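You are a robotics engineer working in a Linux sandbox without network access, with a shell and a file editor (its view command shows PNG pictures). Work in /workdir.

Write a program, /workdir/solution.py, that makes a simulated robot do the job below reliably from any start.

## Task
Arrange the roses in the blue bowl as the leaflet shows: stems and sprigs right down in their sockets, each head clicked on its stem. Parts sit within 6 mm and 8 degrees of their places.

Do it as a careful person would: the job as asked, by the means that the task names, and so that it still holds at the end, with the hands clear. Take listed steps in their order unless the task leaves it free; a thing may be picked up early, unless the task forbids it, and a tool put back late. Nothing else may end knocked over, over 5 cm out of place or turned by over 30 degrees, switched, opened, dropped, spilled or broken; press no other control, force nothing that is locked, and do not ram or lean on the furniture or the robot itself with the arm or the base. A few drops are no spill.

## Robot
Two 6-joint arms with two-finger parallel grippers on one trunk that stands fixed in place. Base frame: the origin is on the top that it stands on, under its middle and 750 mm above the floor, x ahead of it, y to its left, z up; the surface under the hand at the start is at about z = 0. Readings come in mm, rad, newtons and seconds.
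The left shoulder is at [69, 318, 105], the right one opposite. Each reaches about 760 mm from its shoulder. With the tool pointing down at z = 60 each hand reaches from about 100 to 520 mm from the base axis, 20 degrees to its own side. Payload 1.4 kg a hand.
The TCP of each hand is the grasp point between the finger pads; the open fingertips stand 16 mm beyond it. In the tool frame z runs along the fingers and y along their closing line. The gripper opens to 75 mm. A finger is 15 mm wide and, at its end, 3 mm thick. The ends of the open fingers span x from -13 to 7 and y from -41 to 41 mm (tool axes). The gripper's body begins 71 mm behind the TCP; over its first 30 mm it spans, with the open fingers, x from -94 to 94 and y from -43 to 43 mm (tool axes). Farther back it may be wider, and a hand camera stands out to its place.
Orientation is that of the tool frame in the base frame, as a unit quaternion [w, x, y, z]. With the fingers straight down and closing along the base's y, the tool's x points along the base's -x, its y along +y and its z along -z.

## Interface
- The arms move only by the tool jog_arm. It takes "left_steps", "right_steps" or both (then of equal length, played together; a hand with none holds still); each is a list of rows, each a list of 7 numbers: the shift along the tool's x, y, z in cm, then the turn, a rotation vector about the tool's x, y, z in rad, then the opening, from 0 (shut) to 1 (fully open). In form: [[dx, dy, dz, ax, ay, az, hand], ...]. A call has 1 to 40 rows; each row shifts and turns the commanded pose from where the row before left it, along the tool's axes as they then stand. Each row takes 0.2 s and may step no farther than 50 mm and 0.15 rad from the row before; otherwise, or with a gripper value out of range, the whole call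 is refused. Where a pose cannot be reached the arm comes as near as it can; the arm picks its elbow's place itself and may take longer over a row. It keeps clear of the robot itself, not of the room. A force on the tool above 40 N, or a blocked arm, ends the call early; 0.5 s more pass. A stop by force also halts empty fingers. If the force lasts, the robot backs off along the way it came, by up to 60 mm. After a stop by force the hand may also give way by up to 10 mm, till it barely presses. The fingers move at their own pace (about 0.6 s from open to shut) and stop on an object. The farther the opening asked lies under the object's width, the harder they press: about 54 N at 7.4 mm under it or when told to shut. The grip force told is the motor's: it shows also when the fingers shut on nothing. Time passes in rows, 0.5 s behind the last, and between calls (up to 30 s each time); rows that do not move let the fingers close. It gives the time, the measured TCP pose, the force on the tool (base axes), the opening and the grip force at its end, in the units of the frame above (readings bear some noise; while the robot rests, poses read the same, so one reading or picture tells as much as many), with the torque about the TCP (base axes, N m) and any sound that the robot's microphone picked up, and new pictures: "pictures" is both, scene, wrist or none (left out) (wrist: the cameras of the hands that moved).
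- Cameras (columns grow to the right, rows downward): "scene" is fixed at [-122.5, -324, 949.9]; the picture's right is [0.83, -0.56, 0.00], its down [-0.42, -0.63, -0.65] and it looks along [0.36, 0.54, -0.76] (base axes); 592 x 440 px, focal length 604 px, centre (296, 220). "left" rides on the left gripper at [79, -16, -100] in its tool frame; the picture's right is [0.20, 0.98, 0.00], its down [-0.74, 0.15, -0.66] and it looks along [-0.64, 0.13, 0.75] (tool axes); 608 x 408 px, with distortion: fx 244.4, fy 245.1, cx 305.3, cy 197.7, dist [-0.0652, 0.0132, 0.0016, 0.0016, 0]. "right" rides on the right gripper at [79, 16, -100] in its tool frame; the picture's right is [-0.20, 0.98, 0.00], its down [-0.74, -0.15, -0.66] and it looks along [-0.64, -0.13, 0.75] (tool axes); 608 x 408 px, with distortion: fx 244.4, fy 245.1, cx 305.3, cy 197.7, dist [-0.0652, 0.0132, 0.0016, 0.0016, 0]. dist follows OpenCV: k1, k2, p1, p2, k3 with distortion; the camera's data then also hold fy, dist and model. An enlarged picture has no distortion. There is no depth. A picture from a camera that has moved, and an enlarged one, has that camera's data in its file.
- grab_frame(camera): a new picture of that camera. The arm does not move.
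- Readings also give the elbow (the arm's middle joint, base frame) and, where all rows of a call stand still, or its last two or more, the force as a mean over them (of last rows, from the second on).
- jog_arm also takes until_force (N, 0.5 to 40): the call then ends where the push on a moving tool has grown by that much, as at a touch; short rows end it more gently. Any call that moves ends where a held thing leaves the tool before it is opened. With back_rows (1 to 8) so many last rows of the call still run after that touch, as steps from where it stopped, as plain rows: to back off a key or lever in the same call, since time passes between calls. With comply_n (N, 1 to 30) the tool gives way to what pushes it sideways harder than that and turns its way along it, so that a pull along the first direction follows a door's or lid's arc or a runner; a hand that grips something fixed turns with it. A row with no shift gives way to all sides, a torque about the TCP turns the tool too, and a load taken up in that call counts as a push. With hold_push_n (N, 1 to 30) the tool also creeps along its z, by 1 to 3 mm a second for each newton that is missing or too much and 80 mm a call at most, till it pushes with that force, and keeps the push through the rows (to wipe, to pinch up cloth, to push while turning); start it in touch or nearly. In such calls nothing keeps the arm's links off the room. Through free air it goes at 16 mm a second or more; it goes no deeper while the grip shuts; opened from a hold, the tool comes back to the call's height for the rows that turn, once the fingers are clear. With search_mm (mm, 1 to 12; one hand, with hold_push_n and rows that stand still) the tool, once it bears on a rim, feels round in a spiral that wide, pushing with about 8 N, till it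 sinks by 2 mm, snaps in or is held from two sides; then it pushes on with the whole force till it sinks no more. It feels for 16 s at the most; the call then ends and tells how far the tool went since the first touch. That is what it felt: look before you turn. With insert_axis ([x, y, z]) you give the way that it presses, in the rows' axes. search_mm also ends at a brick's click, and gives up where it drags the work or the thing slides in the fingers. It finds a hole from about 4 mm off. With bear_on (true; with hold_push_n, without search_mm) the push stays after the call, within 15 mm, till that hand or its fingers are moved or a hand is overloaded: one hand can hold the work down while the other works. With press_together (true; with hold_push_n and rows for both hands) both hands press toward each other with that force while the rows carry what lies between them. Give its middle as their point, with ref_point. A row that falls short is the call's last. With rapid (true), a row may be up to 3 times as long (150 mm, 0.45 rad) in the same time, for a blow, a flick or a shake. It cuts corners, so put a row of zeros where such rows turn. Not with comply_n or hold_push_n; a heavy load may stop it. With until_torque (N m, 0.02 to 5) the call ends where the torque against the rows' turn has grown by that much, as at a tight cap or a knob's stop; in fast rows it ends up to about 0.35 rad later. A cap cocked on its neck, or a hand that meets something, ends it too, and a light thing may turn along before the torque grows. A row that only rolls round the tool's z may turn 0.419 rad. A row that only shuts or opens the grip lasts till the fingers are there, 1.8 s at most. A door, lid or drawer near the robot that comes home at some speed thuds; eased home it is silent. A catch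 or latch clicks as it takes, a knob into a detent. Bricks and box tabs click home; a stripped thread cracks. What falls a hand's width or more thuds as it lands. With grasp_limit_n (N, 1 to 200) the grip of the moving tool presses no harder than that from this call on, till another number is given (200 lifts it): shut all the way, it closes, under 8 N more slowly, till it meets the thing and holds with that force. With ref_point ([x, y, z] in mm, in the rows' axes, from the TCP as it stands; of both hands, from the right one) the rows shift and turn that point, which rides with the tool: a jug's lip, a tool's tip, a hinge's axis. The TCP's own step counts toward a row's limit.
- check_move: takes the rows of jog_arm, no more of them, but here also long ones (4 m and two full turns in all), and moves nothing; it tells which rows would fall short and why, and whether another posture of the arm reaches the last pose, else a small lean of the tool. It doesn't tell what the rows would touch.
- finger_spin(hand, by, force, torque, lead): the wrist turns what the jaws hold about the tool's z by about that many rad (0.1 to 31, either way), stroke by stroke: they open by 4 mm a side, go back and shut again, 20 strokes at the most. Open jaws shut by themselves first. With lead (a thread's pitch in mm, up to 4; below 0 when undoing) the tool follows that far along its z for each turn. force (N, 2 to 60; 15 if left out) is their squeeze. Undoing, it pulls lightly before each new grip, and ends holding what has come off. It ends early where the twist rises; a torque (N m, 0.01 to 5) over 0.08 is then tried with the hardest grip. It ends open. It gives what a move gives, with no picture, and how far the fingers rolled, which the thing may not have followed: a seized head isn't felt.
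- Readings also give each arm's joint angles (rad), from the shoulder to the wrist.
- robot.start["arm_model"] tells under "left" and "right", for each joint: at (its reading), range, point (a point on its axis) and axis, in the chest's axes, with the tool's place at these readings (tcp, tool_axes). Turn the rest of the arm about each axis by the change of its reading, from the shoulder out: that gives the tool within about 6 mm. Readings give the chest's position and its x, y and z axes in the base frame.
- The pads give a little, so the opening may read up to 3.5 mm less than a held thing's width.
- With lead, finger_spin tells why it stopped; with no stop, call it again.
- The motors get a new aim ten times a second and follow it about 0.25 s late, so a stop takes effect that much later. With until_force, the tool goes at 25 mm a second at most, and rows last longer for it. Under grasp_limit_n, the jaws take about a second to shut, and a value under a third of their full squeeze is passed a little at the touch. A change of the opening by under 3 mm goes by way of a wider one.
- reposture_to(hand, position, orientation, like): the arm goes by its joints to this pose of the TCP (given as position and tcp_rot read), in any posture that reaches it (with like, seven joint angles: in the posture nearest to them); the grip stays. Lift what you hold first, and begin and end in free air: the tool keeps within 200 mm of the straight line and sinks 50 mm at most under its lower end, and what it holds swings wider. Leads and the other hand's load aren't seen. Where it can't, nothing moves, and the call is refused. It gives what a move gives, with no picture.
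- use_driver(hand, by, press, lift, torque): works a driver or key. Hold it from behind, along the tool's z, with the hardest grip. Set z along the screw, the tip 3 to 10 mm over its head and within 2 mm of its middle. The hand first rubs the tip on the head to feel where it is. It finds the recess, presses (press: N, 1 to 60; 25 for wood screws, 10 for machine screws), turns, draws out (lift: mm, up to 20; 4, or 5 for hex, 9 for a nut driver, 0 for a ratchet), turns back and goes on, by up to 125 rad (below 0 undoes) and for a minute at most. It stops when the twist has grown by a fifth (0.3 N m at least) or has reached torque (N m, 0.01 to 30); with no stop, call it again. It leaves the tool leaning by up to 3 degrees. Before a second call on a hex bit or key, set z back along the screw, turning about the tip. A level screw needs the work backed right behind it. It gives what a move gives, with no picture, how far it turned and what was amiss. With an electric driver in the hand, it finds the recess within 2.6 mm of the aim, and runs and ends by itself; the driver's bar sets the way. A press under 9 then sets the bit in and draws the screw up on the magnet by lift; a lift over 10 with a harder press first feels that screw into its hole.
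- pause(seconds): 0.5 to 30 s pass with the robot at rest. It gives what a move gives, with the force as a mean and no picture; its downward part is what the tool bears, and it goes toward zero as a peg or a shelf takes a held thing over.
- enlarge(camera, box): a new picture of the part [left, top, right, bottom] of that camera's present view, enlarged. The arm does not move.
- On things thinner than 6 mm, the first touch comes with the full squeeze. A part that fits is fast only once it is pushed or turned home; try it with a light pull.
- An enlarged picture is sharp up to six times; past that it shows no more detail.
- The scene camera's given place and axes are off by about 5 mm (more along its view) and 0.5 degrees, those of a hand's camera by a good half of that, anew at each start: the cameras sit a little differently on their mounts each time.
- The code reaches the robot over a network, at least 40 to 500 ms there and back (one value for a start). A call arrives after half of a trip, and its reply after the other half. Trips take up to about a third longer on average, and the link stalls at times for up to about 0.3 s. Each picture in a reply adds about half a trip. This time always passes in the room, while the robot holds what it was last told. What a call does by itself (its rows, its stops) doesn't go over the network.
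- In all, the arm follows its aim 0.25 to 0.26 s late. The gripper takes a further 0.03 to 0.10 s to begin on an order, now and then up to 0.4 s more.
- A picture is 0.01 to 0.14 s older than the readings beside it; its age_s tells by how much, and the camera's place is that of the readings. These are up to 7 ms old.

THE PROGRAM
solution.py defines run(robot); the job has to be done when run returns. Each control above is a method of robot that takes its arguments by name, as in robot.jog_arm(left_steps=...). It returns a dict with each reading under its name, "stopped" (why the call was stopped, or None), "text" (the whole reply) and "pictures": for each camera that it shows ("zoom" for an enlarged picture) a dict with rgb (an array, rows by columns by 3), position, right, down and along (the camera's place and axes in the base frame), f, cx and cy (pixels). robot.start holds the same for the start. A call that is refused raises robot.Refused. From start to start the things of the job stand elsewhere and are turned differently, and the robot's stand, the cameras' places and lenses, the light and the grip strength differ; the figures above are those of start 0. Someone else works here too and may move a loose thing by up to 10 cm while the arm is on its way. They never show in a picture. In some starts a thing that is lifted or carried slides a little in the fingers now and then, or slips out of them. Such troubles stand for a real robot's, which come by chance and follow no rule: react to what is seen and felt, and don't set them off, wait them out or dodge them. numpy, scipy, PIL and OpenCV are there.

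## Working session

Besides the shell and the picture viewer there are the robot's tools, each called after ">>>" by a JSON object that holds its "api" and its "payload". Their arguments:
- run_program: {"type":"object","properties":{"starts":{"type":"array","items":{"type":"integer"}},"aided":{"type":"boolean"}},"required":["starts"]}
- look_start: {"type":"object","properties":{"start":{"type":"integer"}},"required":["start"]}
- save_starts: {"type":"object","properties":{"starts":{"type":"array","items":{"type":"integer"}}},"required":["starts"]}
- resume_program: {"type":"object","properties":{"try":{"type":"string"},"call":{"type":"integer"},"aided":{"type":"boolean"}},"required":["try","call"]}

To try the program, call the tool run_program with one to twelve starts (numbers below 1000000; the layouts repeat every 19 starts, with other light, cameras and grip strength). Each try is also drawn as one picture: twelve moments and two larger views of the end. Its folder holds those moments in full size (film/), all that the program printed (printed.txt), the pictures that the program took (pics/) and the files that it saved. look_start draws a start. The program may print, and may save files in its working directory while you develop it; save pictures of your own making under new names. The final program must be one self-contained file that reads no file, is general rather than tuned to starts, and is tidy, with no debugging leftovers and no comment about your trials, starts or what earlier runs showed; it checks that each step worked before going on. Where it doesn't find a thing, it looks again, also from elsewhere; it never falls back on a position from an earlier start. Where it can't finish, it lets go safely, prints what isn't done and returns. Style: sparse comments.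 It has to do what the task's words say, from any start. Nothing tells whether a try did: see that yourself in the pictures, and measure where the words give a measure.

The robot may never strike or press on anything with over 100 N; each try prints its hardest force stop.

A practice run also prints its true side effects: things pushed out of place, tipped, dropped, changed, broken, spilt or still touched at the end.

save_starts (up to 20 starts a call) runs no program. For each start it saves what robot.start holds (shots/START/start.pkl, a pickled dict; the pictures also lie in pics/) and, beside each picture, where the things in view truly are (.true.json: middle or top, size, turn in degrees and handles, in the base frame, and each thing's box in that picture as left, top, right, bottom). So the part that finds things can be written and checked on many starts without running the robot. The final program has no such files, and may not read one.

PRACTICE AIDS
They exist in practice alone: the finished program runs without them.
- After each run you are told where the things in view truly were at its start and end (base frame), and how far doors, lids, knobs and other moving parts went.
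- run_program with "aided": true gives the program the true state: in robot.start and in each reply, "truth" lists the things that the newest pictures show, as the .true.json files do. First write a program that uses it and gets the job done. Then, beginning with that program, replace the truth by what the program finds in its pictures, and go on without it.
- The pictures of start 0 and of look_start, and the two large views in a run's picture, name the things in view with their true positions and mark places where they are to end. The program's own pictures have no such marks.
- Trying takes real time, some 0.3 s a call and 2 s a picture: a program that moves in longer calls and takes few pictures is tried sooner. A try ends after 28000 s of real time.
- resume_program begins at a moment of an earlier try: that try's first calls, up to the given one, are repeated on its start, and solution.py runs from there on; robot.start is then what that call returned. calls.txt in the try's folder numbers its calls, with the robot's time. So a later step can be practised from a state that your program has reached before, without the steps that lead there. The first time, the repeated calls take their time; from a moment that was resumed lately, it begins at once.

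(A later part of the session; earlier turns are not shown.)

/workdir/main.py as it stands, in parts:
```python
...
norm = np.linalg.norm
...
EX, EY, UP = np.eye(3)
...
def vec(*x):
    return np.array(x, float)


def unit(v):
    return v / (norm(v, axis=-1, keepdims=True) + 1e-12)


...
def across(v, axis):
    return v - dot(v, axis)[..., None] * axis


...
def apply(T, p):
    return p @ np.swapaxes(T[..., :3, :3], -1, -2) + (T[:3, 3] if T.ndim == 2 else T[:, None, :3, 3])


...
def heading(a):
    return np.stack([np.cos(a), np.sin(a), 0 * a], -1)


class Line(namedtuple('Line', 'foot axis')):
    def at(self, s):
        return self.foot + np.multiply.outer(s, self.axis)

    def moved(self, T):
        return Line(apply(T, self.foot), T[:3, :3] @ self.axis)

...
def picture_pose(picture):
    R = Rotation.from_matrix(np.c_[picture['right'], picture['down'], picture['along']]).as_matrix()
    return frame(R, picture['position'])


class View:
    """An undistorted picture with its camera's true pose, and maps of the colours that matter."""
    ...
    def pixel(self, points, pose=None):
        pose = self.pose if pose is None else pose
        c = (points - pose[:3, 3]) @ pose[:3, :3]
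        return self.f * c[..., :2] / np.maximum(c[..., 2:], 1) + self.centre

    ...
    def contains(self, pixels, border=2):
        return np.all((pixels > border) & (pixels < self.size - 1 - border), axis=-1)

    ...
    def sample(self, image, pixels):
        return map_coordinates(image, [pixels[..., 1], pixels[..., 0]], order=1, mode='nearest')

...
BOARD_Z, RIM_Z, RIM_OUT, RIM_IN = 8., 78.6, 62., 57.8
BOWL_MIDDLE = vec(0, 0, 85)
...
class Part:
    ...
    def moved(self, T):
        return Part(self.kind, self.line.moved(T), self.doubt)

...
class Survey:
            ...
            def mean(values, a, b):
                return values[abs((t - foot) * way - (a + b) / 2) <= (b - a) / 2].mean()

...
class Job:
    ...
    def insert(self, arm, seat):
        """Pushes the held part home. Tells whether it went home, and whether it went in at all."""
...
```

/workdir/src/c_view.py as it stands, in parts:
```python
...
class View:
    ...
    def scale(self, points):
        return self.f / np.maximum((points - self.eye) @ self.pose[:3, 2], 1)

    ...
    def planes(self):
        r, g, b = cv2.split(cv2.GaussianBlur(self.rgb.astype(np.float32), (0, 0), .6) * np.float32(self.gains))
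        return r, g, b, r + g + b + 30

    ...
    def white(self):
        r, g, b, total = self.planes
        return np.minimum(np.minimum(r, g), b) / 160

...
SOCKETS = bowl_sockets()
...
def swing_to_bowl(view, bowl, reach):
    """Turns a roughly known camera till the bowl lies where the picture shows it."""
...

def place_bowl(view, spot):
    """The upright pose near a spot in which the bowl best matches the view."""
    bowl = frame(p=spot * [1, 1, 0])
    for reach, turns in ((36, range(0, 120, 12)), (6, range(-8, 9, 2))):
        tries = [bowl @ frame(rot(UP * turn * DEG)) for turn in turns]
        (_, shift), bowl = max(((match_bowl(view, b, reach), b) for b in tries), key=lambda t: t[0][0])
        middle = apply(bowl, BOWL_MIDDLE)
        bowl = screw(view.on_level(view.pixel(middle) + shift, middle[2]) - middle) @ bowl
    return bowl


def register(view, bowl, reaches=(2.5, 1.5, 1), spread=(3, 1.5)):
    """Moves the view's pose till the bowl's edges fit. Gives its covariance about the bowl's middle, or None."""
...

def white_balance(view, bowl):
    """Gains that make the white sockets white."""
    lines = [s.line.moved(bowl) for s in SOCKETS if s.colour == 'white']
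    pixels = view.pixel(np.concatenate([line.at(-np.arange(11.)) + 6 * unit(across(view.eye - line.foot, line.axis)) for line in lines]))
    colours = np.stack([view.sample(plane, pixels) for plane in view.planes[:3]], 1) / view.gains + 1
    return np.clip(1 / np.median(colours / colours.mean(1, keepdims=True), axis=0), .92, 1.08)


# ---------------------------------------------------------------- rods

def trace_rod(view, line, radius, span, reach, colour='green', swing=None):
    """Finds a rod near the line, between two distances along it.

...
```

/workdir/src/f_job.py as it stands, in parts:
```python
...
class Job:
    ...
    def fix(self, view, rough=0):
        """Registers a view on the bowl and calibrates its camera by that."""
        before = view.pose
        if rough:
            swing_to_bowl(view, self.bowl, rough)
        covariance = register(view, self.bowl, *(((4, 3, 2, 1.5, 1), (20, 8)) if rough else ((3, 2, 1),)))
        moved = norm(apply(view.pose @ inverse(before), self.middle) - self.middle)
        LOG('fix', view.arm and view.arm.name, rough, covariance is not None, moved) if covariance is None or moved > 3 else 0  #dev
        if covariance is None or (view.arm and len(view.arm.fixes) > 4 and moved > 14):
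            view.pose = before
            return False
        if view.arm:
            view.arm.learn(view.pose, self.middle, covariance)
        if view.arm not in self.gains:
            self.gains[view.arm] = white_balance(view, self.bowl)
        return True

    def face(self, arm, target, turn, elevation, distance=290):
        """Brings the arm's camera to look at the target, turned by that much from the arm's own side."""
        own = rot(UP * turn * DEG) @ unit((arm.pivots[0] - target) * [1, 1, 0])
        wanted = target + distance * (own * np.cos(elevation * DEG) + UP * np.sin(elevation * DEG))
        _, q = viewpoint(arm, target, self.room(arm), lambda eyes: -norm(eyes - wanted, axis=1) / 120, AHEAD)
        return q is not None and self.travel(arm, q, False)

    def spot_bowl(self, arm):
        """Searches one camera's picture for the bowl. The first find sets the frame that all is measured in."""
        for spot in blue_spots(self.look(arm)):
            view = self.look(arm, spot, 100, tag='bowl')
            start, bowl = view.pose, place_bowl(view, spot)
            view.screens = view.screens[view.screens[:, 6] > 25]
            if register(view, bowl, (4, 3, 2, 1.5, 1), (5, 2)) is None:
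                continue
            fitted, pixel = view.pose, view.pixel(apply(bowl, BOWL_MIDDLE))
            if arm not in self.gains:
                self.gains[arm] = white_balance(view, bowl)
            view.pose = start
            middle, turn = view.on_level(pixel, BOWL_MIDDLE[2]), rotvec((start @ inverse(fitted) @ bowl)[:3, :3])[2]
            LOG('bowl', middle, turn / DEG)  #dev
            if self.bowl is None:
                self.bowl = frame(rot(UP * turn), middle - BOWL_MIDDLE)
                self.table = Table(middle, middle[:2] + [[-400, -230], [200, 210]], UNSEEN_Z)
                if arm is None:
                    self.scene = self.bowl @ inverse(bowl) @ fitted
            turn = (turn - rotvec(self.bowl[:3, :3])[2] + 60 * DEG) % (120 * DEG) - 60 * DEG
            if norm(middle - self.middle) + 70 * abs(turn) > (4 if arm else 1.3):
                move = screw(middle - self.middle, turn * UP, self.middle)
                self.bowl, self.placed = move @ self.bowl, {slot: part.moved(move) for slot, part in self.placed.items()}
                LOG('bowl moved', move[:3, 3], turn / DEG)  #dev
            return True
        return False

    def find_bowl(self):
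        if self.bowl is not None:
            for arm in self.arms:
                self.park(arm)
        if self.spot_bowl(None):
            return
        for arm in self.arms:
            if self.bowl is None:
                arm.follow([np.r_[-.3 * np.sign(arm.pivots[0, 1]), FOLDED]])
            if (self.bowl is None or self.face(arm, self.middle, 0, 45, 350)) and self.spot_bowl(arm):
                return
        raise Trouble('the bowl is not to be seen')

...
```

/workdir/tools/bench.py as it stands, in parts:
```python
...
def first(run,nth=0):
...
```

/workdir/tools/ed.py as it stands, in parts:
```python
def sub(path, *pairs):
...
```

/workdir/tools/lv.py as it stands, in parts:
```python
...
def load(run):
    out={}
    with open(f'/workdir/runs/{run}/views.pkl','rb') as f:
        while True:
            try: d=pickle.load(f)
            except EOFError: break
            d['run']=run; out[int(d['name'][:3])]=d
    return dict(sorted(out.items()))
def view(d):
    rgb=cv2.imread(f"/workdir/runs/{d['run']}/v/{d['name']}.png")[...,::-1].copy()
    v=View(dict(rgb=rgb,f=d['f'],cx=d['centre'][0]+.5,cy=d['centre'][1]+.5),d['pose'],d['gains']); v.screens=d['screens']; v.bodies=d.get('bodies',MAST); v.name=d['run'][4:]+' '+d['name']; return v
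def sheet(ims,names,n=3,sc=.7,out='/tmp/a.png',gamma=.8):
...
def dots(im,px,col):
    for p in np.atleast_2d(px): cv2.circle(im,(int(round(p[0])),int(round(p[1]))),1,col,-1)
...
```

```bash
cd /workdir && cat /tmp/c1.py; ls shots | tr '\n' ' '; cat sol_dev.py; cat harness.py | head -80; cat tools/bench.py
```

```text
import sys; sys.path.insert(0,'/workdir')
import pickle,json,glob,main
from main import *
np.set_printoptions(precision=2,suppress=True,linewidth=200)
rows=[];tiles=[]
for d in sorted(glob.glob('/workdir/shots/*'),key=lambda d:int(d.split('/')[-1])):
    n=int(d.split('/')[-1]); st=pickle.load(open(d+'/start.pkl','rb')); T=json.load(open(d+'/pics/000_scene.true.json'))['things']
    stm=[t['centre'] for t in T if t['name']=='rose stem']; B=vec(min(x[0] for x in stm)+75,stm[0][1]-155,85)
    p=st['pictures']['scene']; v=View(p,picture_pose(p))
    x, y = np.meshgrid(np.arange(100, 620, 4.), np.arange(-450, 500, 4.)); grid = np.stack([x, y, np.full(x.shape, 65.)], -1); px=v.pixel(grid)
    r,g,b,t=v.planes; B2=v.sample((b-r)/t,px)*v.contains(px); near=norm(grid[...,:2]-B[:2],axis=-1)<75
    S=blue_spots(v); k=[i for i,s in enumerate(S) if norm(s-B)<36]
    brd=v.sample((b-r)/t,v.pixel(B*[1,1,0]+vec(-80,-60,8)+np.random.normal(0,8,(50,3))*[1,1,0]))
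    rows.append((n,np.percentile(B2[near],80),np.median(brd),k[0] if k else -1,norm(S[k[0]]-B) if k else 0,np.median(t)))
    c=v.pixel(B).astype(int); tiles.append((rows[-1][1],n,v.rgb[c[1]-55:c[1]+75,c[0]-80:c[0]+110]))
R=np.array(rows); print(R[np.argsort(R[:,1])][np.r_[0:10,-4:0]]); print(len(R),np.unique(R[:,3],return_counts=True),R[:,4].max(),np.percentile(R[:,5],[0,50,100]))
tiles.sort(key=lambda t:t[0]); ims=[cv2.putText(t[2][...,::-1].copy(),str(t[1]),(2,12),0,.45,(0,255,255)) for t in tiles[:7]+tiles[-7:]]
cv2.imwrite('/tmp/a.png',np.vstack([np.hstack(ims[:7]),np.hstack(ims[7:])]))
0 1 10 106 11 12 13 14 15 16 17 18 2 200 201 202 203 204 205 206 207 208 209 210 211 212 213 214 215 216 217 218 219 220 221 222 223 224 225 226 227 228 229 230 231 232 233 234 235 236 237 238 239 240 241 242 243 244 245 246 247 248 249 250 251 252 253 254 255 256 257 258 3 4 5 6 7 8 9 import sys
sys.path.insert(0,'/workdir')
import harness, main
def run(robot):
    harness.wrap(robot, main.run)
"""development wrapper: logging, saved views, truth"""
import main, pickle, time, traceback, json, cv2, os
from main import *
np.set_printoptions(precision=2,suppress=True,linewidth=200)
S=type('S',(),{})(); S.n=0; S.clock=0; S.views=[]; S.slip=None; S.rate=0; S.left=0
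def LOG(*a):
    print('[%d %.0fs cpu%.0f]'%(S.n,S.clock,time.process_time()),*['%.2f'%x if isinstance(x,(float,np.floating)) else x for x in a],file=S.f,flush=True)
def SAVE(job,view,tag):
    k=len(S.views); name='%03d_%s_%s'%(k,tag,view.arm.name[0] if view.arm else 's')
    S.views.append(dict(name=name,view=view,call=S.n,bowl=job.bowl,held=[a.held and a.held.moved(a.pose) for a in job.arms],placed={(k[0].name,k[1]):Part(p.kind,p.line) for k,p in job.placed.items()},loose=[Part(p.kind,p.line) for p in job.loose],tools=[a.pose for a in job.arms]))
    cv2.imwrite('v/'+name+'.png',view.rgb[...,::-1]); flush(2)
def flush(keep=0):
    with open('views.pkl','ab') as f:
        for d in S.views[:len(S.views)-keep]:
            if 'view' in d and (keep==0 or 'wide' not in d['name'] or len(S.views)-int(d['name'][:3])>24):
                v=d.pop('view'); d.update(f=v.f,centre=v.centre,pose=v.pose,screens=v.screens,bodies=v.bodies,gains=v.gains); pickle.dump(d,f)
def HEARD(r):
    return [l for l in r['text'].split('\n') if l.split(':')[0] not in S.keys and 'allow' not in l and 'mean' not in l and 'stops so far' not in l]
def STOCK(job):
    LOG('stock',len(job.loose),'; '.join('%s %s%s'%(p.kind.name[:3],np.round(p.line.foot).astype(int),'' if p.upright else p.line.axis) for p in job.loose))
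main.LOG,main.SAVE,main.HEARD,main.STOCK=LOG,SAVE,HEARD,STOCK
class Spy:
    def __init__(s,r): s.r=r; s.start=r.start; s.Refused=r.Refused
    def __getattr__(s,name):
        def call(**k):
            if name=='jog_arm' and S.slip is not None:
                key=[x for x in k if x.endswith('_steps')][0]; rows=k[key]
                if rows[0][6]==0 and len(rows)>3:
                    if S.slip<len(rows):
                        z=[0]*6; S.n+=1; r=s.r.jog_arm(**{key:rows[:S.slip]+[z+[0]]*2}); w=r[key[:-6]+'_gripper_width']
                        LOG('FAULT: let go at',r[key[:-6]+'_position'],w); S.n+=2; s.r.jog_arm(**{key:[z+[min((w+9)/75,1)]]*4}); r=s.r.jog_arm(**{key:[z+[0]]})
                        r['stopped']='let go for a test'; S.slip=None; return r
                    S.slip-=len(rows)
            S.n+=1; r=getattr(s.r,name)(**k); S.clock=r.get('clock',S.clock)
            if name=='jog_arm' and (r['stopped'] or [h for h in HEARD(r) if h not in ('heard: snap','heard')]): LOG('  reply',r['stopped'],HEARD(r))
            return r
        return call
def wrap(robot,fn):
    os.makedirs('v',exist_ok=True); S.f=open('out.txt','w'); S.truth=robot.start.get('truth'); S.keys=set(robot.start); S.rng=np.random.default_rng(int(robot.start['pictures']['scene']['rgb'].sum()))
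    try: fn(Spy(robot))
    except Exception: LOG(traceback.format_exc()); print(traceback.format_exc()[-300:])
    finally: flush()
def draw(job,extra,name):
    im=np.full((700,1300,3),255,np.uint8)
    sets=[(job.room(job.arms[0],mate=False).capsules,(0,140,0)),(MAST,(90,90,90))]+[(a.body(),c) for a,c in zip(job.arms,((255,0,0),(0,0,255)))]+[(e,(255,0,255)) for e in extra]
    for caps,col in sets:
        ov=im.copy()
        for c in caps:
            for f in (lambda p:(int(400-p[1]*.7),int(560-p[0]*.7)),lambda p:(int(1000-p[1]*.6),int(600-p[2]*.6))):
                cv2.line(ov,f(c[:3]),f(c[3:6]),col,max(1,int(c[6]*1.3)))
        im=cv2.addWeighted(im,.55,ov,.45,0)
    cv2.imwrite(name,im)
_travel=Job.travel
def travel(self,arm,goal,*a):
    try: ok=_travel(self,arm,goal,*a)
    except Trouble: draw(self,[arm.body(goal)],'fail%d.png'%S.n); raise
    if not ok: draw(self,[arm.body(goal)],'fail%d.png'%S.n)
    return ok
Job.travel=travel
_grasp=Job.grasp
def grasp(self,plan):
    S.slip=None; ok=_grasp(self,plan)
    if ok and S.left and S.rng.random()<S.rate: S.slip=int(S.rng.integers(2,24)); S.left-=1
    return ok
Job.grasp=grasp
_stage=Job.stage
def stage(self,*a):
    _stage(self,*a)
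    if S.slip is not None: S.slip=None; S.left+=1
Job.stage=stage
_advance=Job.advance
def advance(self,*a):
    r=self.robot; self.robot=None
    for x in self.arms: x.robot=None
    pickle.dump(self,open('job%03d.pkl'%S.n,'wb')); self.robot=r
    for x in self.arms: x.robot=r
    return _advance(self,*a)
Job.advance=advance
"""offline take_stock on saved first surveys: bench.py RUNDIR..."""
import sys; sys.path.insert(0,'/workdir/tools')
from lv import *
import json,time,glob,os
ARMS=pickle.load(open(sorted(glob.glob("/workdir/runs/015_start50/job*.pkl"))[0],"rb")).arms
def first(run,nth=0):
    D=load(run); groups=[[]]
    for d in D.values():
        if 'wide' in d['name']:
            if groups[-1] and groups[-1][-1]['name'].endswith('_s') and not d['name'].endswith('_s'): groups.append([])
            groups[-1].append(d)
    g=groups[nth]; vs=[view(d) for d in g]
    j=Job.__new__(Job); j.bowl=g[-1]['bowl']; j.table=Table(apply(j.bowl,BOWL_MIDDLE),None,0); j.arms=ARMS; j.loose=[]; j.holders=[]; j.misses=[]
    j.placed={({k.name:k for k in (STEM,SPRIG,RED,WHITE)}[a],b):p for (a,b),p in g[-1]['placed'].items()}
    j.screen(vs); return j,vs
def truth(run):
    n=int(run.split('start')[-1]); T=json.load(open('/workdir/shots/%d/pics/000_scene.true.json'%(n%19)))['things']
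    T=[(dict(zip(('rose stem','green sprig','red rose head','white rose head'),(STEM,SPRIG,RED,WHITE))).get(t['name']),np.array(t['centre'])) for t in T if 'centre' in t]
    return [t for t in T if t[0]]
if __name__=='__main__':
    main.STOCK=lambda j:None
    for run in sys.argv[1:]:
        run=os.path.basename(run); t=time.process_time(); j,vs=first(run); j.take_stock(vs); T=truth(run)
        F=[(p,p.line.at(p.kind.length/2)) for p in j.loose]
        off=np.median([min((c2-c for k,c in T if k is p.kind),key=norm) for p,c2 in F],axis=0); s=[]
        for p,c2 in F:
            m=[i for i,(k,c) in enumerate(T) if k is p.kind and norm(c2-off-c)<12]
            if m: T.pop(m[0])
            else: s.append('extra %s %s%s'%(p.kind.name,(c2-off).round(),p.line.axis))
            if m and not p.upright: s.append('(lying %s %s %s)'%(p.kind.name,p.line.foot.round(),p.line.axis))
        print(run,'%.0fs'%(time.process_time()-t),len(j.holders),s,['missing %s %s'%(k.name,c) for k,c in T],flush=True)
```

```bash
cd /workdir && cat > /tmp/c2.py <<'EOF'
import sys; sys.path.insert(0,'/workdir')
import pickle,json,glob,main
from main import *
np.set_printoptions(precision=2,suppress=True,linewidth=200)
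def blue_spots(view):
    x, y = np.meshgrid(np.arange(40, 680, 2.), np.arange(-500, 560, 2.))
    grid = np.stack([x, y, np.full(x.shape, RIM_Z)], -1)
    pixels = view.pixel(grid)
    r, g, b, total = view.planes
    blue = view.sample((b - r) / total, pixels)
    blue = np.clip(blue - np.median(blue[view.contains(pixels)]), -.05, .2) * view.contains(pixels)
    d = np.hypot(*np.mgrid[-90:91:2, -90:91:2])
    ring, beside = abs(d - 59) < 6, (abs(d - 82) < 8)|(abs(d-35)<10)
    score = cv2.filter2D(blue, -1, ring / ring.sum() - beside / beside.sum())
    peaks = (score == maximum_filter(score, 31)) & (score > .0)
    o=np.argsort(-score[peaks])[:4]
    return grid[peaks][o]*[1,1,0] + BOWL_MIDDLE, score[peaks][o], blue
rows=[];tiles=[]
for d in sorted(glob.glob('/workdir/shots/*'),key=lambda d:int(d.split('/')[-1])):
    n=int(d.split('/')[-1]); st=pickle.load(open(d+'/start.pkl','rb')); T=json.load(open(d+'/pics/000_scene.true.json'))['things']
    stm=[t['centre'] for t in T if t['name']=='rose stem']; B=vec(min(x[0] for x in stm)+75,stm[0][1]-155,85)
    p=st['pictures']['scene']; v=View(p,picture_pose(p))
    S,sc,blue=blue_spots(v); k=[i for i,s in enumerate(S) if norm(s-B)<45]
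    rows.append((n,k[0] if k else -1,*(S[k[0]]-B)[:2],sc[0],sc[1]) if k else (n,-1,0,0,sc[0],sc[1]))
    if n in (106,0,6): tiles.append(np.clip(blue*1000+50,0,255).astype(np.uint8))
R=np.array(rows); print(R[np.argsort(R[:,4]-R[:,5])][:8]); print(np.unique(R[:,1],return_counts=True),R[:,2:4].mean(0),R[:,2:4].std(0),abs(R[:,2:4]).max(0))
cv2.imwrite('/tmp/a.png',np.hstack(tiles))
EOF
python3 /tmp/c2.py
```

```text
[[  2.     0.   -19.   -38.     0.09   0.06]
 [217.     0.     1.    10.     0.1    0.07]
 [  1.     0.    -1.    -2.     0.1    0.06]
 [256.     0.   -11.   -14.     0.11   0.07]
 [  4.     0.    13.     2.     0.1    0.07]
 [253.     0.    -1.    14.     0.11   0.07]
 [234.     0.    -7.   -14.     0.11   0.07]
 [231.     0.   -11.    -8.     0.11   0.07]]
(array([0.]), array([79])) [-2.47 -4.15] [7.3  8.95] [23. 38.]
```

View /tmp/a.png

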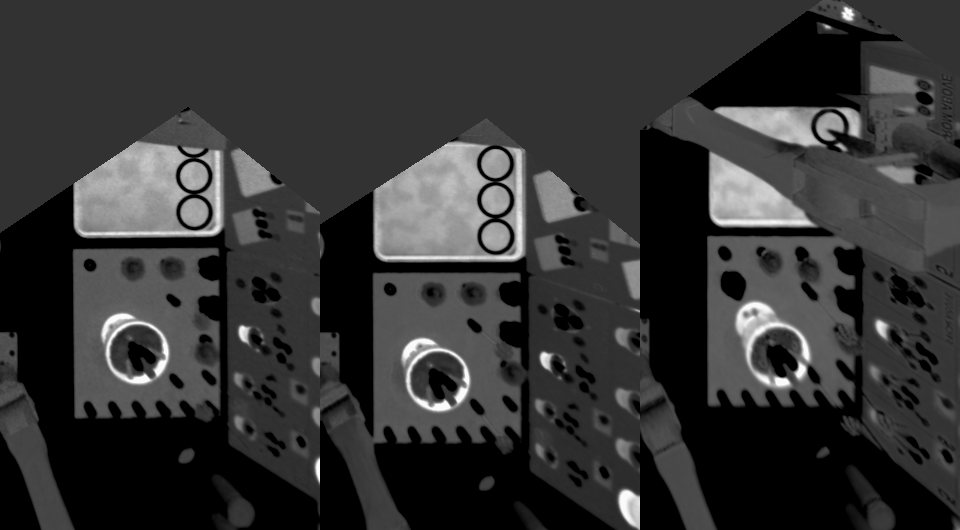

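```bash
cd /workdir && cat tools/ed.py && cat tools/lv.py | head -30 && ls runs/018_start106 runs/018_start106/v && cat runs/018_start106/out.txt | head
```

```text
def sub(path, *pairs):
    path='/workdir/'+path
    s=open(path).read()
    for a,b in zip(pairs[::2],pairs[1::2]):
        if isinstance(a,tuple):
            assert s.count(a[0])==1,(path,a,s.count(a[0])); i=s.index(a[0]); j=s.index(a[1],i) if a[1] else len(s); s=s[:i]+b+s[j:]
        else:
            assert s.count(a)==1,(path,a,s.count(a)); s=s.replace(a,b)
    open(path,'w').write(s)
import sys; sys.path.insert(0,'/workdir')
import pickle,cv2,numpy as np,main,harness
from main import *
main.LOG=lambda *a:None
Kind.__new__.__defaults__=(None,)
def load(run):
    out={}
    with open(f'/workdir/runs/{run}/views.pkl','rb') as f:
        while True:
            try: d=pickle.load(f)
            except EOFError: break
            d['run']=run; out[int(d['name'][:3])]=d
    return dict(sorted(out.items()))
def view(d):
    rgb=cv2.imread(f"/workdir/runs/{d['run']}/v/{d['name']}.png")[...,::-1].copy()
    v=View(dict(rgb=rgb,f=d['f'],cx=d['centre'][0]+.5,cy=d['centre'][1]+.5),d['pose'],d['gains']); v.screens=d['screens']; v.bodies=d.get('bodies',MAST); v.name=d['run'][4:]+' '+d['name']; return v
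def sheet(ims,names,n=3,sc=.7,out='/tmp/a.png',gamma=.8):
    o=[]
    for r,k in zip(ims,names):
        im=np.zeros((410,608,3),np.uint8)
        if r.ndim==2: r=np.dstack([np.clip(r*255,0,255).astype(np.uint8)]*3)
        if not k.endswith('_s'): r=r[::-1,::-1]
        r=(255*(r[:410,:608,::-1]/255.)**gamma).astype(np.uint8); im[:r.shape[0],:r.shape[1]]=r
        im=cv2.resize(im,None,fx=sc,fy=sc,interpolation=cv2.INTER_AREA); cv2.putText(im,k,(5,15),0,.5,(0,255,255),1); o.append(im)
    while len(o)%n: o.append(o[0]*0)
    cv2.imwrite(out,np.vstack([np.hstack(o[i:i+n]) for i in range(0,len(o),n)]))
def dots(im,px,col):
    for p in np.atleast_2d(px): cv2.circle(im,(int(round(p[0])),int(round(p[1]))),1,col,-1)
if __name__=='__main__':
    n,sc=int(sys.argv[1]),float(sys.argv[2]); vs=[]
runs/018_start106:
calls.txt
film
film.png
out.txt
pics
printed.txt
solution.py
v
views.pkl

runs/018_start106/v:
000__s.png
001__l.png
002_bowl_l.png
003_bowl_l.png
004__r.png
005_bowl_r.png
006_bowl_r.png
007_bowl_r.png
008_bowl_r.png
```

```bash
cd /workdir && cp -r src src_018 && cat > /tmp/e1.py <<'EOF'
import sys; sys.path.insert(0,'/workdir/tools')
from ed import sub
sub('src/c_view.py',
('def blue_spots(view):','def place_bowl('),'''def blue_spots(view):
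    """Places that may be the bowl's middle, by how well a blue ring shows there; the best first."""
    x, y = np.meshgrid(np.arange(40, 680, 2.), np.arange(-500, 560, 2.))
    pixels = view.pixel(np.stack([x, y, np.full(x.shape, RIM_Z)], -1))
    r, _, b, total = view.planes
    blue, seen = view.sample((b - r) / total, pixels), view.contains(pixels)
    if not seen.any():
        return []
    d = np.hypot(*np.mgrid[-90:91:2, -90:91:2])
    ring, beside = abs(d - 59) < 6, (abs(d - 82) < 8) | (abs(d - 35) < 10)
    score = cv2.filter2D(np.clip(blue - np.median(blue[seen]), -.05, .2) * seen, -1, ring / ring.sum() - beside / beside.sum())
    peaks = (score == maximum_filter(score, 31)) & (score > .03)
    return (np.stack([x, y, 0 * x], -1)[peaks] + BOWL_MIDDLE)[np.argsort(-score[peaks])[:3]]


''',
('def white_balance(view, bowl):','# ---------------------------------------------------------------- rods'),'''def white_balance(view, bowl):
    """Sets the view's gains so that the white sockets are white."""
    lines = [s.line.moved(bowl) for s in SOCKETS if s.colour == 'white']
    pixels = view.pixel(np.concatenate([line.at(-np.arange(11.)) + 6 * unit(across(view.eye - line.foot, line.axis)) for line in lines]))
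    colours = np.stack([view.sample(plane, pixels) for plane in view.planes[:3]], 1) / view.gains + 1
    view.gains = np.clip(1 / np.median(colours / colours.mean(1, keepdims=True), axis=0), .9, 1.1)
    for name in vars(View).keys() & vars(view).keys():
        delattr(view, name)
    return view.gains


''')
sub('src/f_job.py',
'''            swing_to_bowl(view, self.bowl, rough)
''','''            swing_to_bowl(view, self.bowl, rough)
        if view.arm not in self.gains:
            white_balance(view, self.bowl)
''',
'''            if register(view, bowl, (4, 3, 2, 1.5, 1), (5, 2)) is None:
''','''            if arm not in self.gains:
                white_balance(view, bowl)
            if register(view, bowl, (4, 3, 2, 1.5, 1), (20, 8) if arm else (5, 2)) is None:
''',
'''self.face(arm, self.middle, 0, 45, 350)) and self.spot_bowl(arm):''','''self.face(arm, self.middle, 0, 45, 350)) and (self.spot_bowl(None) or self.spot_bowl(arm)):''')
EOF
python3 /tmp/e1.py && ./build.sh && cat > /tmp/c3.py <<'EOF'
import sys; sys.path.insert(0,'/workdir/tools')
from lv import *
import json,glob
def attempt(v,spot,wide):
    start=v.pose; bowl=place_bowl(v,spot); g=white_balance(v,bowl); ok=register(v,bowl,(4,3,2,1.5,1),(20,8) if wide else (5,2)) is not None
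    m=apply(bowl,BOWL_MIDDLE); g2=white_balance(v,bowl); v.pose=start
    return ok,m,g,g2
D=load('018_start106')
for k in (0,1,4): 
    v=view(D[k]); S=blue_spots(v); print(k,S)
    print('   ',attempt(v,S[0],k>0))
def zoom(p,spot):
    v=View(p,picture_pose(p)); c=v.pixel(spot); h=100*v.scale(spot); s=220/h
    M=np.array([[s,0,296-s*c[0]],[0,s,220-s*c[1]]]); im=cv2.warpAffine(p['rgb'],M,(592,440),flags=cv2.INTER_CUBIC)
    cc=M@np.r_[v.centre,1]; return View(dict(rgb=im,f=p['f']*s,cx=cc[0]+.5,cy=cc[1]+.5),v.pose)
rows=[]
for d in sorted(glob.glob('/workdir/shots/*'),key=lambda d:int(d.split('/')[-1])):
    n=int(d.split('/')[-1]); st=pickle.load(open(d+'/start.pkl','rb')); T=json.load(open(d+'/pics/000_scene.true.json'))['things']
    stm=[t['centre'] for t in T if t['name']=='rose stem']; B=vec(min(x[0] for x in stm)+75,stm[0][1]-155,85)
    p=st['pictures']['scene']; S=blue_spots(View(p,picture_pose(p))); ok,m,g,g2=attempt(zoom(p,S[0]),S[0],0)
    rows.append((n,ok,*(m-B)[:2],*(m-S[0])[:2],*g2,abs(g-g2).max()))
R=np.array(rows); print(R[R[:,1]==0]); print(R.min(0),R.max(0),R.std(0),sep='\n'); print(R[np.isin(R[:,0],(2,106))])
EOF
python3 /tmp/c3.py
```

```text
0 [[ 314.  206.   85.]
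 [ 242. -110.   85.]
 [ 234. -220.   85.]]
    (True, array([316.15, 209.11,  85.  ]), array([0.94, 0.99, 1.08], dtype=float32), array([0.94, 0.99, 1.08], dtype=float32))
1 [[ 330.  200.   85.]
 [ 404. -102.   85.]
 [ 314.  -20.   85.]]
    (True, array([330.01, 200.  ,  85.  ]), array([0.97, 0.98, 1.06], dtype=float32), array([0.97, 0.98, 1.06], dtype=float32))
4 [[ 678. -430.   85.]
 [ 404. -104.   85.]
 [ 404. -152.   85.]]
    (False, array([ 691.07, -441.  ,   85.  ]), array([1.04, 0.99, 0.98], dtype=float32), array([1.04, 0.99, 0.98], dtype=float32))
[[  0.     0.    -2.18  -0.14   2.82   3.86   0.99   0.99   1.02   0.  ]
 [  1.     0.     0.37   1.06   1.37   3.06   1.01   0.99   1.01   0.  ]
 [  2.     0.   -16.68 -31.77   2.32   6.23   1.05   0.97   0.98   0.  ]
 [  3.     0.    -6.85   6.33   2.15   6.33   1.04   0.98   0.98   0.  ]
 [  4.     0.    14.93   4.89   1.93   2.89   1.06   0.97   0.97   0.  ]
 [  5.     0.     1.3   -0.47   2.3    3.53   1.01   0.99   1.01   0.  ]
 [  6.     0.     8.89   2.71   1.89   2.71   1.03   0.98   1.     0.  ]
 [  8.     0.    -7.19  -3.6    1.81   2.4    0.98   0.99   1.02   0.  ]
 [ 10.     0.    -3.83 -14.93   3.17   5.07   1.03   0.99   0.98   0.  ]
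 [ 11.     0.    -1.34   4.84   1.66   2.84   1.01   0.99   1.     0.  ]
 [ 13.     0.    -2.6   -1.56   2.4    2.44   1.     0.98   1.02   0.  ]
 [ 14.     0.     6.65   2.14   1.65   4.14   1.     0.98   1.02   0.  ]
 [ 15.     0.   -11.79  -8.61   1.21   3.39   1.     0.99   1.01   0.  ]
 [ 16.     0.     5.54  -5.67   2.54   4.33   1.03   0.99   0.98   0.  ]
 [ 17.     0.    -2.82 -12.26   0.18   3.74   0.97   0.99   1.04   0.  ]
 [ 18.     0.     9.38  -1.43   2.38   4.57   1.     0.98   1.02   0.  ]
 [106.     0.    -1.71   4.06   1.29   4.06   0.93   0.99   1.09   0.  ]
 [200.     0.     0.72  14.99   1.72   2.99   1.01   1.     0.99   0.  ]
 [201.     0.     8.02  -0.     3.02   2.     1.02   0.99   0.99   0.  ]
 [202.     0.     1.72   5.11   2.72   3.11   0.99   1.     1.02   0.  ]
 [204.     0.     5.68  20.52   2.68   4.52   1.     1.     1.     0.  ]
 [205.     0.     5.67  -1.1    2.67   2.9    1.03   0.99   0.98   0.  ]
 [206.     0.    -1.91   1.21   1.09   3.21   0.98   0.98   1.05   0.  ]
 [207.     0.    -1.34   1.82   3.66   3.82   1.     0.98   1.02   0.  ]
 [208.     0.   -17.87  -7.04   5.13   4.96   1.     1.     1.     0.  ]
 [210.     0.    -0.09  -4.17   0.91   5.83   1.02   0.97   1.01   0.  ]
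 [211.     0.     9.92   1.4    0.92   1.4    0.97   0.98   1.05   0.  ]
 [212.     0.    -8.55  -1.78   4.45   4.22   1.03   0.97   0.99   0.  ]
 [213.     0.    -1.63   1.15   1.37   3.15   1.03   0.99   0.97   0.  ]
 [216.     0.     7.73 -14.25   2.73   3.75   1.05   0.97   0.98   0.  ]
 [217.     0.     5.61  14.91   4.61   4.91   0.96   1.     1.04   0.  ]
 [218.     0.    -2.25   8.27   2.75   4.27   1.01   0.98   1.01   0.  ]
 [220.     0.   -11.01   1.91   1.99   3.91   0.99   0.99   1.01   0.  ]
 [222.     0.     2.26  -6.67   3.26   5.33   1.01   0.98   1.01   0.  ]
 [223.     0.    -2.02   4.56   2.98   4.56   1.05   0.98   0.96   0.  ]
 [224.     0.    13.49   0.54   2.49   2.54   1.03   0.99   0.99   0.  ]
 [226.     0.    -4.04   5.57   0.96   5.57   0.96   0.96   1.08   0.  ]
 [227.     0.     3.94  15.02   4.94   3.02   1.01   0.99   1.     0.  ]
 [229.     0.     1.36  -2.8    2.36   5.2    1.05   0.99   0.96   0.  ]
 [230.     0.     4.24  -1.75   1.24   4.25   1.03   0.99   0.98   0.  ]
 [231.     0.    -8.83  -5.03   2.17   2.97   1.05   0.98   0.97   0.  ]
 [232.     0.    10.69   2.26   3.69   4.26   0.99   0.99   1.01   0.  ]
 [233.     0.   -11.77 -12.03   3.23   3.97   1.     0.97   1.03   0.  ]
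 [234.     0.    -6.17  -9.12   0.83   4.88   1.05   0.99   0.97   0.  ]
 [236.     0.     9.23   0.18   2.23   4.18   1.08   0.99   0.94   0.  ]
 [237.     0.     7.65  -3.06   2.65   2.94   1.04   0.98   0.97   0.  ]
 [239.     0.    15.97  11.41   2.97   3.41   1.02   0.99   0.99   0.  ]
 [240.     0.    -3.48   4.52   1.52   4.52   1.     0.99   1.01   0.  ]
 [242.     0.    -3.98   4.59   3.02   4.59   0.99   0.98   1.03   0.  ]
 [243.     0.    -1.9   -1.04   3.1    2.96   1.05   0.98   0.97   0.  ]
 [246.     0.     4.51  16.92   1.51   2.92   0.98   0.97   1.05   0.  ]
 [247.     0.   -12.92 -13.39   4.08   4.61   1.     0.99   1.     0.  ]
 [248.     0.    -3.19 -14.86   3.81   5.14   0.96   0.99   1.05   0.  ]
 [249.     0.    -8.91  -6.94   2.09   5.06   1.05   0.99   0.96   0.  ]
 [250.     0.    -7.78  -9.18   1.22   4.82   1.02   0.99   1.     0.  ]
 [251.     0.     3.35   7.81   0.35   3.81   1.02   0.99   0.99   0.  ]
 [253.     0.     1.21  18.79   2.21   4.79   1.01   0.98   1.01   0.  ]
 [254.     0.    -6.33 -16.84   2.67   3.16   1.     1.     1.     0.  ]
 [255.     0.    -0.97  -7.99   2.03   4.01   1.02   0.98   0.99   0.  ]
 [256.     0.    -8.53  -9.7    2.47   4.3    1.04   0.98   0.98   0.  ]
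 [258.     0.     1.41  -5.05   2.41   2.95   0.99   1.     1.     0.  ]]
[  0.     0.   -17.87 -31.77   0.18   1.4    0.93   0.96   0.94   0.  ]
[258.     1.    15.97  20.52   5.13   6.33   1.09   1.     1.09   0.  ]
[95.34  0.42  7.12  8.72  1.03  0.98  0.03  0.01  0.03  0.  ]
[[  2.     0.   -16.68 -31.77   2.32   6.23   1.05   0.97   0.98   0.  ]
 [106.     0.    -1.71   4.06   1.29   4.06   0.93   0.99   1.09   0.  ]]
```

```bash
cd /workdir && ls runs | grep -E "start(6|25|44|63|101|120)$"; grep -h "plan red" runs/018_start120/out.txt runs/017_start101/out.txt runs/*_start63/out.txt| cut -c1-120; grep -E "stock" runs/018_start120/out.txt | cut -c1-400; python3 - <<'EOF'
import json
for n in range(19):
    T=json.load(open('/workdir/shots/%d/pics/000_scene.true.json'%n))['things']
    print(n,[(t['centre'],t.get('size'),{k:v for k,v in t.items() if k not in('name','centre','size','box')}) for t in T if t['name']=='red rose head' and t['centre'][2]<28])
EOF
```

```text
004_start6
008_start6
009_start6
011_start25
015_start63
017_start101
018_start120
[319 486s cpu60] plan red head [430.02 105.42   8.95] 0.66 left 52.00 0
[347 540s cpu64] plan red head [55.07 88.28  1.55] 0.74 left 44.00 2
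[411 648s cpu86] plan red head [428.77 189.97   8.4 ] 0.57 left 44.00 2
[554 904s cpu123] plan red head [68.89 25.11  0.26] 0.56 left 44.00 1
[321 592s cpu63] plan red head [79.29 96.06  2.47] 0.76 left 44.00 2
[351 663s cpu66] plan red head [453.66 109.22   9.62] 0.54 left 44.00 0
[385 727s cpu69] plan red head [453.92 192.62   9.47] 0.55 left 44.00 1
[340 527s cpu75] plan red head [429.46  87.36   8.98] 0.60 left 44.00 0
[370 582s cpu79] plan red head [428.75 170.63   9.52] 0.73 left 44.00 2
[396 624s cpu82] plan red head [54.56 73.96  1.97] 0.38 left 44.00 1
[459 737s cpu106] plan red head [106.5   -6.29   5.04] 0.00 left 60.00 1
[475 784s cpu110] plan red head [394.25 109.55  17.69] 0.03 left 60.00 1
[64 76s cpu23] stock 15 ste [328 412   8]; ste [432 412   8]; ste [381 412   8]; ste [276 411   8]; ste [173 409   8]; ste [225 411   8]; spr [357 354   8]; spr [428 344   8]; spr [354 178   8]; red [55 88  2]; red [428 189   9]; red [430 105   9]; whi [263 106   9]; whi [346 106  11]; whi [426 271   9]
[411 648s cpu85] stock 4 red [429 190   8]; whi [264 105   9]; whi [344 106  11]; whi [426 272  10]
[498 800s cpu104] stock 4 red [84 28 -3][-0.55 -0.59  0.58]; whi [263 105   9]; whi [345 106  11]; whi [428 273   8]
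[554 904s cpu122] stock 4 red [69 25  0]; whi [264 105   9]; whi [345 106  11]; whi [426 272  10]
[624 1029s cpu142] stock 3 whi [262 105   9]; whi [345 106  11]; whi [427 272  10]
[681 1124s cpu161] stock 3 whi [263 105  10]; whi [345 106   9]; whi [433 287  32][-0.37 -0.8   0.48]
[736 1212s cpu180] stock 3 whi [263 106   9]; whi [345 107  10]; whi [429 287  32][-0.26 -0.81  0.53]
[791 1306s cpu202] stock 4 whi [263 105  11]; whi [345 106  10]; whi [426 271  12]; whi [372 487   6][-0.1   0.89  0.44]
[848 1399s cpu222] stock 3 whi [263 105  10]; whi [345 106  11]; whi [426 271  10]
[903 1492s cpu241] stock 3 whi [263 105  11]; whi [345 106  11]; whi [436 285  33][-0.49 -0.69  0.53]
[1044 1764s cpu286] stock 1 whi [122 145   6][-0.29 -0.8   0.53]
[1125 1932s cpu324] stock 1 whi [104  37  21][ 0.05 -0.83  0.55]
[1187 2028s cpu345] stock 1 whi [122  38  14][-0.5  -0.71  0.5 ]
[1268 2189s cpu381] stock 1 whi [297 160  14][ 0.68 -0.49  0.55]
[1330 2287s cpu403] stock 1 whi [302 172  16][ 0.5  -0.64  0.58]
[1354 2330s cpu411] stock 1 whi [301 170  13][ 0.64 -0.54  0.55]
0 [([146.0, 67.0, 22.0], [49.0, 49.0, 44.0], {'yaw': -57.0, 'tilt': 0, 'foot_top_z': [0.0, 44.0]})]
1 [([156.0, 151.0, 22.0], [49.0, 49.0, 44.0], {'yaw': 162.0, 'tilt': 0, 'foot_top_z': [0.0, 44.0]})]
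2 [([134.0, 196.0, 22.0], [49.0, 49.0, 44.0], {'yaw': -25.0, 'tilt': 0, 'foot_top_z': [0.0, 44.0]})]
3 [([116.0, 168.0, 22.0], [49.0, 49.0, 44.0], {'yaw': 38.0, 'tilt': 0, 'foot_top_z': [0.0, 44.0]})]
4 [([191.0, 109.0, 17.0], [49.0, 49.0, 44.0], {'yaw': 78.0, 'tilt': 58, 'foot_top_z': [-20.0, 54.0]})]
5 []
6 [([71.0, 89.0, 22.0], [49.0, 49.0, 44.0], {'yaw': -87.0, 'tilt': 0, 'foot_top_z': [0.0, 44.0]})]
7 [([145.0, -21.0, 22.0], [49.0, 49.0, 44.0], {'yaw': 161.0, 'tilt': 0, 'foot_top_z': [0.0, 44.0]})]
8 []
9 [([88.0, 125.0, 22.0], [49.0, 49.0, 44.0], {'yaw': 144.0, 'tilt': 0, 'foot_top_z': [0.0, 44.0]})]
10 [([150.0, 94.0, 22.0], [49.0, 49.0, 44.0], {'yaw': 66.0, 'tilt': 0, 'foot_top_z': [0.0, 44.0]})]
11 []
12 [([182.0, 232.0, 22.0], [49.0, 49.0, 44.0], {'yaw': 24.0, 'tilt': 0, 'foot_top_z': [0.0, 44.0]})]
13 [([124.0, 99.0, 22.0], [49.0, 49.0, 44.0], {'yaw': 178.0, 'tilt': 0, 'foot_top_z': [0.0, 44.0]})]
14 [([106.0, 149.0, 22.0], [49.0, 49.0, 44.0], {'yaw': -164.0, 'tilt': 0, 'foot_top_z': [0.0, 44.0]})]
15 []
16 []
17 [([201.0, 70.0, 22.0], [49.0, 49.0, 44.0], {'yaw': 179.0, 'tilt': 0, 'foot_top_z': [0.0, 44.0]})]
18 [([154.0, 98.0, 22.0], [49.0, 49.0, 44.0], {'yaw': 110.0, 'tilt': 0, 'foot_top_z': [0.0, 44.0]})]
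```

```bash
cd /workdir && awk -F'[][ ]' '$2>=346 && $2<=412' runs/018_start120/out.txt | cut -c1-170 | head -50; awk -F'[][ ]' '$2>=470 && $2<=600' runs/018_start120/out.txt | grep -vE "sight |rod |stands|fix" | cut -c1-170 | head -50
```

```text
[347 540s cpu62] stands red head 0 2 0.85
[347 540s cpu62] seated red head 0
[347 540s cpu64] plan red head [55.07 88.28  1.55] 0.74 left 44.00 2
[349 546s cpu65] route left [21.17 21.19] 29 3
[354 557s cpu65] sight -0.02 [-6.51  0.85  0.  ]
[354 557s cpu65] TROUBLE the red head is not where it was
[356 559s cpu66] route left [ 19.46 112.71] 31 3
[362 574s cpu67] bowl [249.25 256.41  85.  ] 0.52
[378 596s cpu70] route left [53.23 37.46] 11 2
[382 606s cpu71] route left [40.24 57.72] 14 2
[411 648s cpu75] stands white head 5 10 0.12
[411 648s cpu76] stands white head 3 11 0.17
[411 648s cpu76] stands red head 1 10 0.11
[411 648s cpu77] stands red head 0 12 0.72
[411 648s cpu82] head red head [431.   192.49  32.  ] 0.67 [428.77 189.97   8.4 ] 0.52 [0.07 0.   1.  ]
[411 648s cpu83] head red head [251.   501.49  32.  ] 0.32 [255.33 501.91   0.75] 0.31 [0.18 0.79 0.59]
[411 648s cpu83] head white head [434.   276.49  32.  ] 0.36 [426.26 271.8   10.19] 0.31 [-0.58 -0.61  0.54]
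[411 648s cpu84] head white head [266.   108.49  32.  ] 0.66 [264.25 104.94   8.65] 0.56 [-0.2  -0.01  0.98]
[411 648s cpu84] head white head [347.   108.49  32.  ] 0.63 [344.32 105.58  11.21] 0.56 [-0.71  0.48  0.52]
[411 648s cpu85] head white head [374.   510.49  32.  ] 0.17 [368.87 508.17  -7.76] 0.26 [0.18 0.83 0.53]
[411 648s cpu85] stock 4 red [429 190   8]; whi [264 105   9]; whi [344 106  11]; whi [426 272  10]
[411 648s cpu86] plan red head [428.77 189.97   8.4 ] 0.57 left 44.00 2
[498 800s cpu102] head red head [251.   501.49  32.  ] 0.28 [255.46 498.     4.12] 0.28 [-0.09  0.84  0.53]
[498 800s cpu102] head red head [68.   33.49 32.  ] 0.41 [67.89 17.87 -5.2 ] 0.59 [-0.55 -0.59  0.58]
[498 800s cpu103] head white head [266.   108.49  32.  ] 0.64 [263.12 105.12   9.03] 0.51 [-0.07 -0.11  0.99]
[498 800s cpu103] head white head [434.   276.49  32.  ] 0.38 [427.77 272.52   7.97] 0.42 [-0.42 -0.74  0.53]
[498 800s cpu104] head white head [344.   111.49  32.  ] 0.61 [345.28 105.93  10.58] 0.52 [-0.17  0.09  0.98]
[498 800s cpu104] head white head [374.   510.49  32.  ] 0.13 [370.69 514.53 -10.36] 0.19 [0.1  0.85 0.51]
[498 800s cpu104] head white head [20.    3.49 32.  ] 0.55 [11.45  0.02  8.07] 0.38 [0.86 0.03 0.5 ]
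[498 800s cpu104] stock 4 red [84 28 -3][-0.55 -0.59  0.58]; whi [263 105   9]; whi [345 106  11]; whi [428 273   8]
[498 800s cpu104] TROUBLE no red head is within reach
[502 811s cpu105] bowl [249.26 256.41  85.  ] 0.53
[518 839s cpu108] route left [52.6  35.94] 21 2
[524 850s cpu109] route left [38.65 57.64] 12 2
[554 904s cpu120] head red head [251.   501.49  32.  ] 0.30 [251.01 492.54   7.12] 0.31 [ 0.82 -0.04  0.57]
[554 904s cpu120] head red head [65.   39.49 32.  ] 0.46 [68.89 25.11  0.26] 0.49 [-0.16 -0.82  0.55]
[554 904s cpu121] head white head [347.   111.49  32.  ] 0.64 [344.86 106.25  10.73] 0.55 [-0.66  0.53  0.53]
[554 904s cpu121] head white head [266.   108.49  32.  ] 0.66 [264.17 105.47   9.36] 0.53 [-0.14 -0.04  0.99]
[554 904s cpu122] head white head [437.   276.49  32.  ] 0.39 [426.39 271.88  10.06] 0.41 [-0.5  -0.69  0.53]
[554 904s cpu122] head white head [371.   510.49  32.  ] 0.17 [372.06 514.18 -11.32] 0.24 [ 0.87 -0.    0.5 ]
[554 904s cpu122] head white head [20.    3.49 32.  ] 0.56 [11.57 -0.24  8.27] 0.40 [-0.8  -0.28  0.52]
[554 904s cpu122] stock 4 red [69 25  0]; whi [264 105   9]; whi [345 106  11]; whi [426 272  10]
[554 904s cpu123] plan red head [68.89 25.11  0.26] 0.56 left 44.00 1
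[554 904s cpu123] route left [114.83  16.1 ] 26 2
[563 932s cpu123] grip 0.00
[563 932s cpu123] TROUBLE the fingers missed the red head
[567 937s cpu124] route left [  6.87 113.65] 13 2
[573 950s cpu124] bowl [249.21 256.37  85.  ] 0.51
[585 965s cpu126] route left [40.84 51.5 ] 15 2
[589 974s cpu127] route left [51.65 42.14] 10 2
```

```bash
cd /workdir && ls runs/018_start120/v | grep pre | tr '\n' ' '; cat runs/018_start120/printed.txt | head -30
```

```text
028_pre_l.png 035_pre_l.png 042_pre_l.png 049_pre_l.png 058_pre_l.png 065_pre_l.png 072_pre_l.png 079_pre_l.png 087_pre_l.png 094_pre_l.png 101_pre_l.png 127_pre_l.png 186_pre_l.png 337_pre_l.png 344_pre_l.png 351_pre_l.png 352_pre_r.png 379_pre_l.png 380_pre_r.png 406_pre_l.png 432_pre_l.png 433_pre_r.png 460_pre_r.png the red head is not where it was
no red head is to be seen
no red head is within reach
the fingers missed the red head
no red head is to be seen
no red head is to be seen
no red head is to be seen
no red head is to be seen
no red head is to be seen
the white head is not where it was
the white head is not where it was
the white head is not where it was
the white head is not where it was
something is in the way of the right hand
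Not done: a red head for a red socket
Not done: a white head for a white socket
```

```bash
cd /workdir && cat > /tmp/m1.py <<'EOF'
import sys; sys.path.insert(0,'/workdir/tools')
from lv import *
D=load('018_start120'); ims=[];names=[]
off=vec(-18,0,0)
C=[d for d in D.values() if ('wide' in d['name'] or 'pre' in d['name']) and 128<int(d['name'][:3])<215]
for d in C:
    v=view(d); p=v.pixel(off+vec(0,0,30))
    if v.contains(p,20):
        im=v.rgb.copy()
        for z,r in ((0,40),(0,52),(60,40)): dots(im,v.pixel(off+heading(np.arange(0,6.28,.15))*r+z*UP),(0,255,0) if r==40 else (255,255,0))
        ims.append(im);names.append(d['name'])
print(names)
sheet(ims[-6:],names[-6:],3,.8)
EOF
python3 /tmp/m1.py
```

```text
['141_wide_l', '159_wide_s', '167_wide_l', '185_wide_s', '186_pre_l', '198_wide_l', '209_wide_r', '211_wide_s']
```

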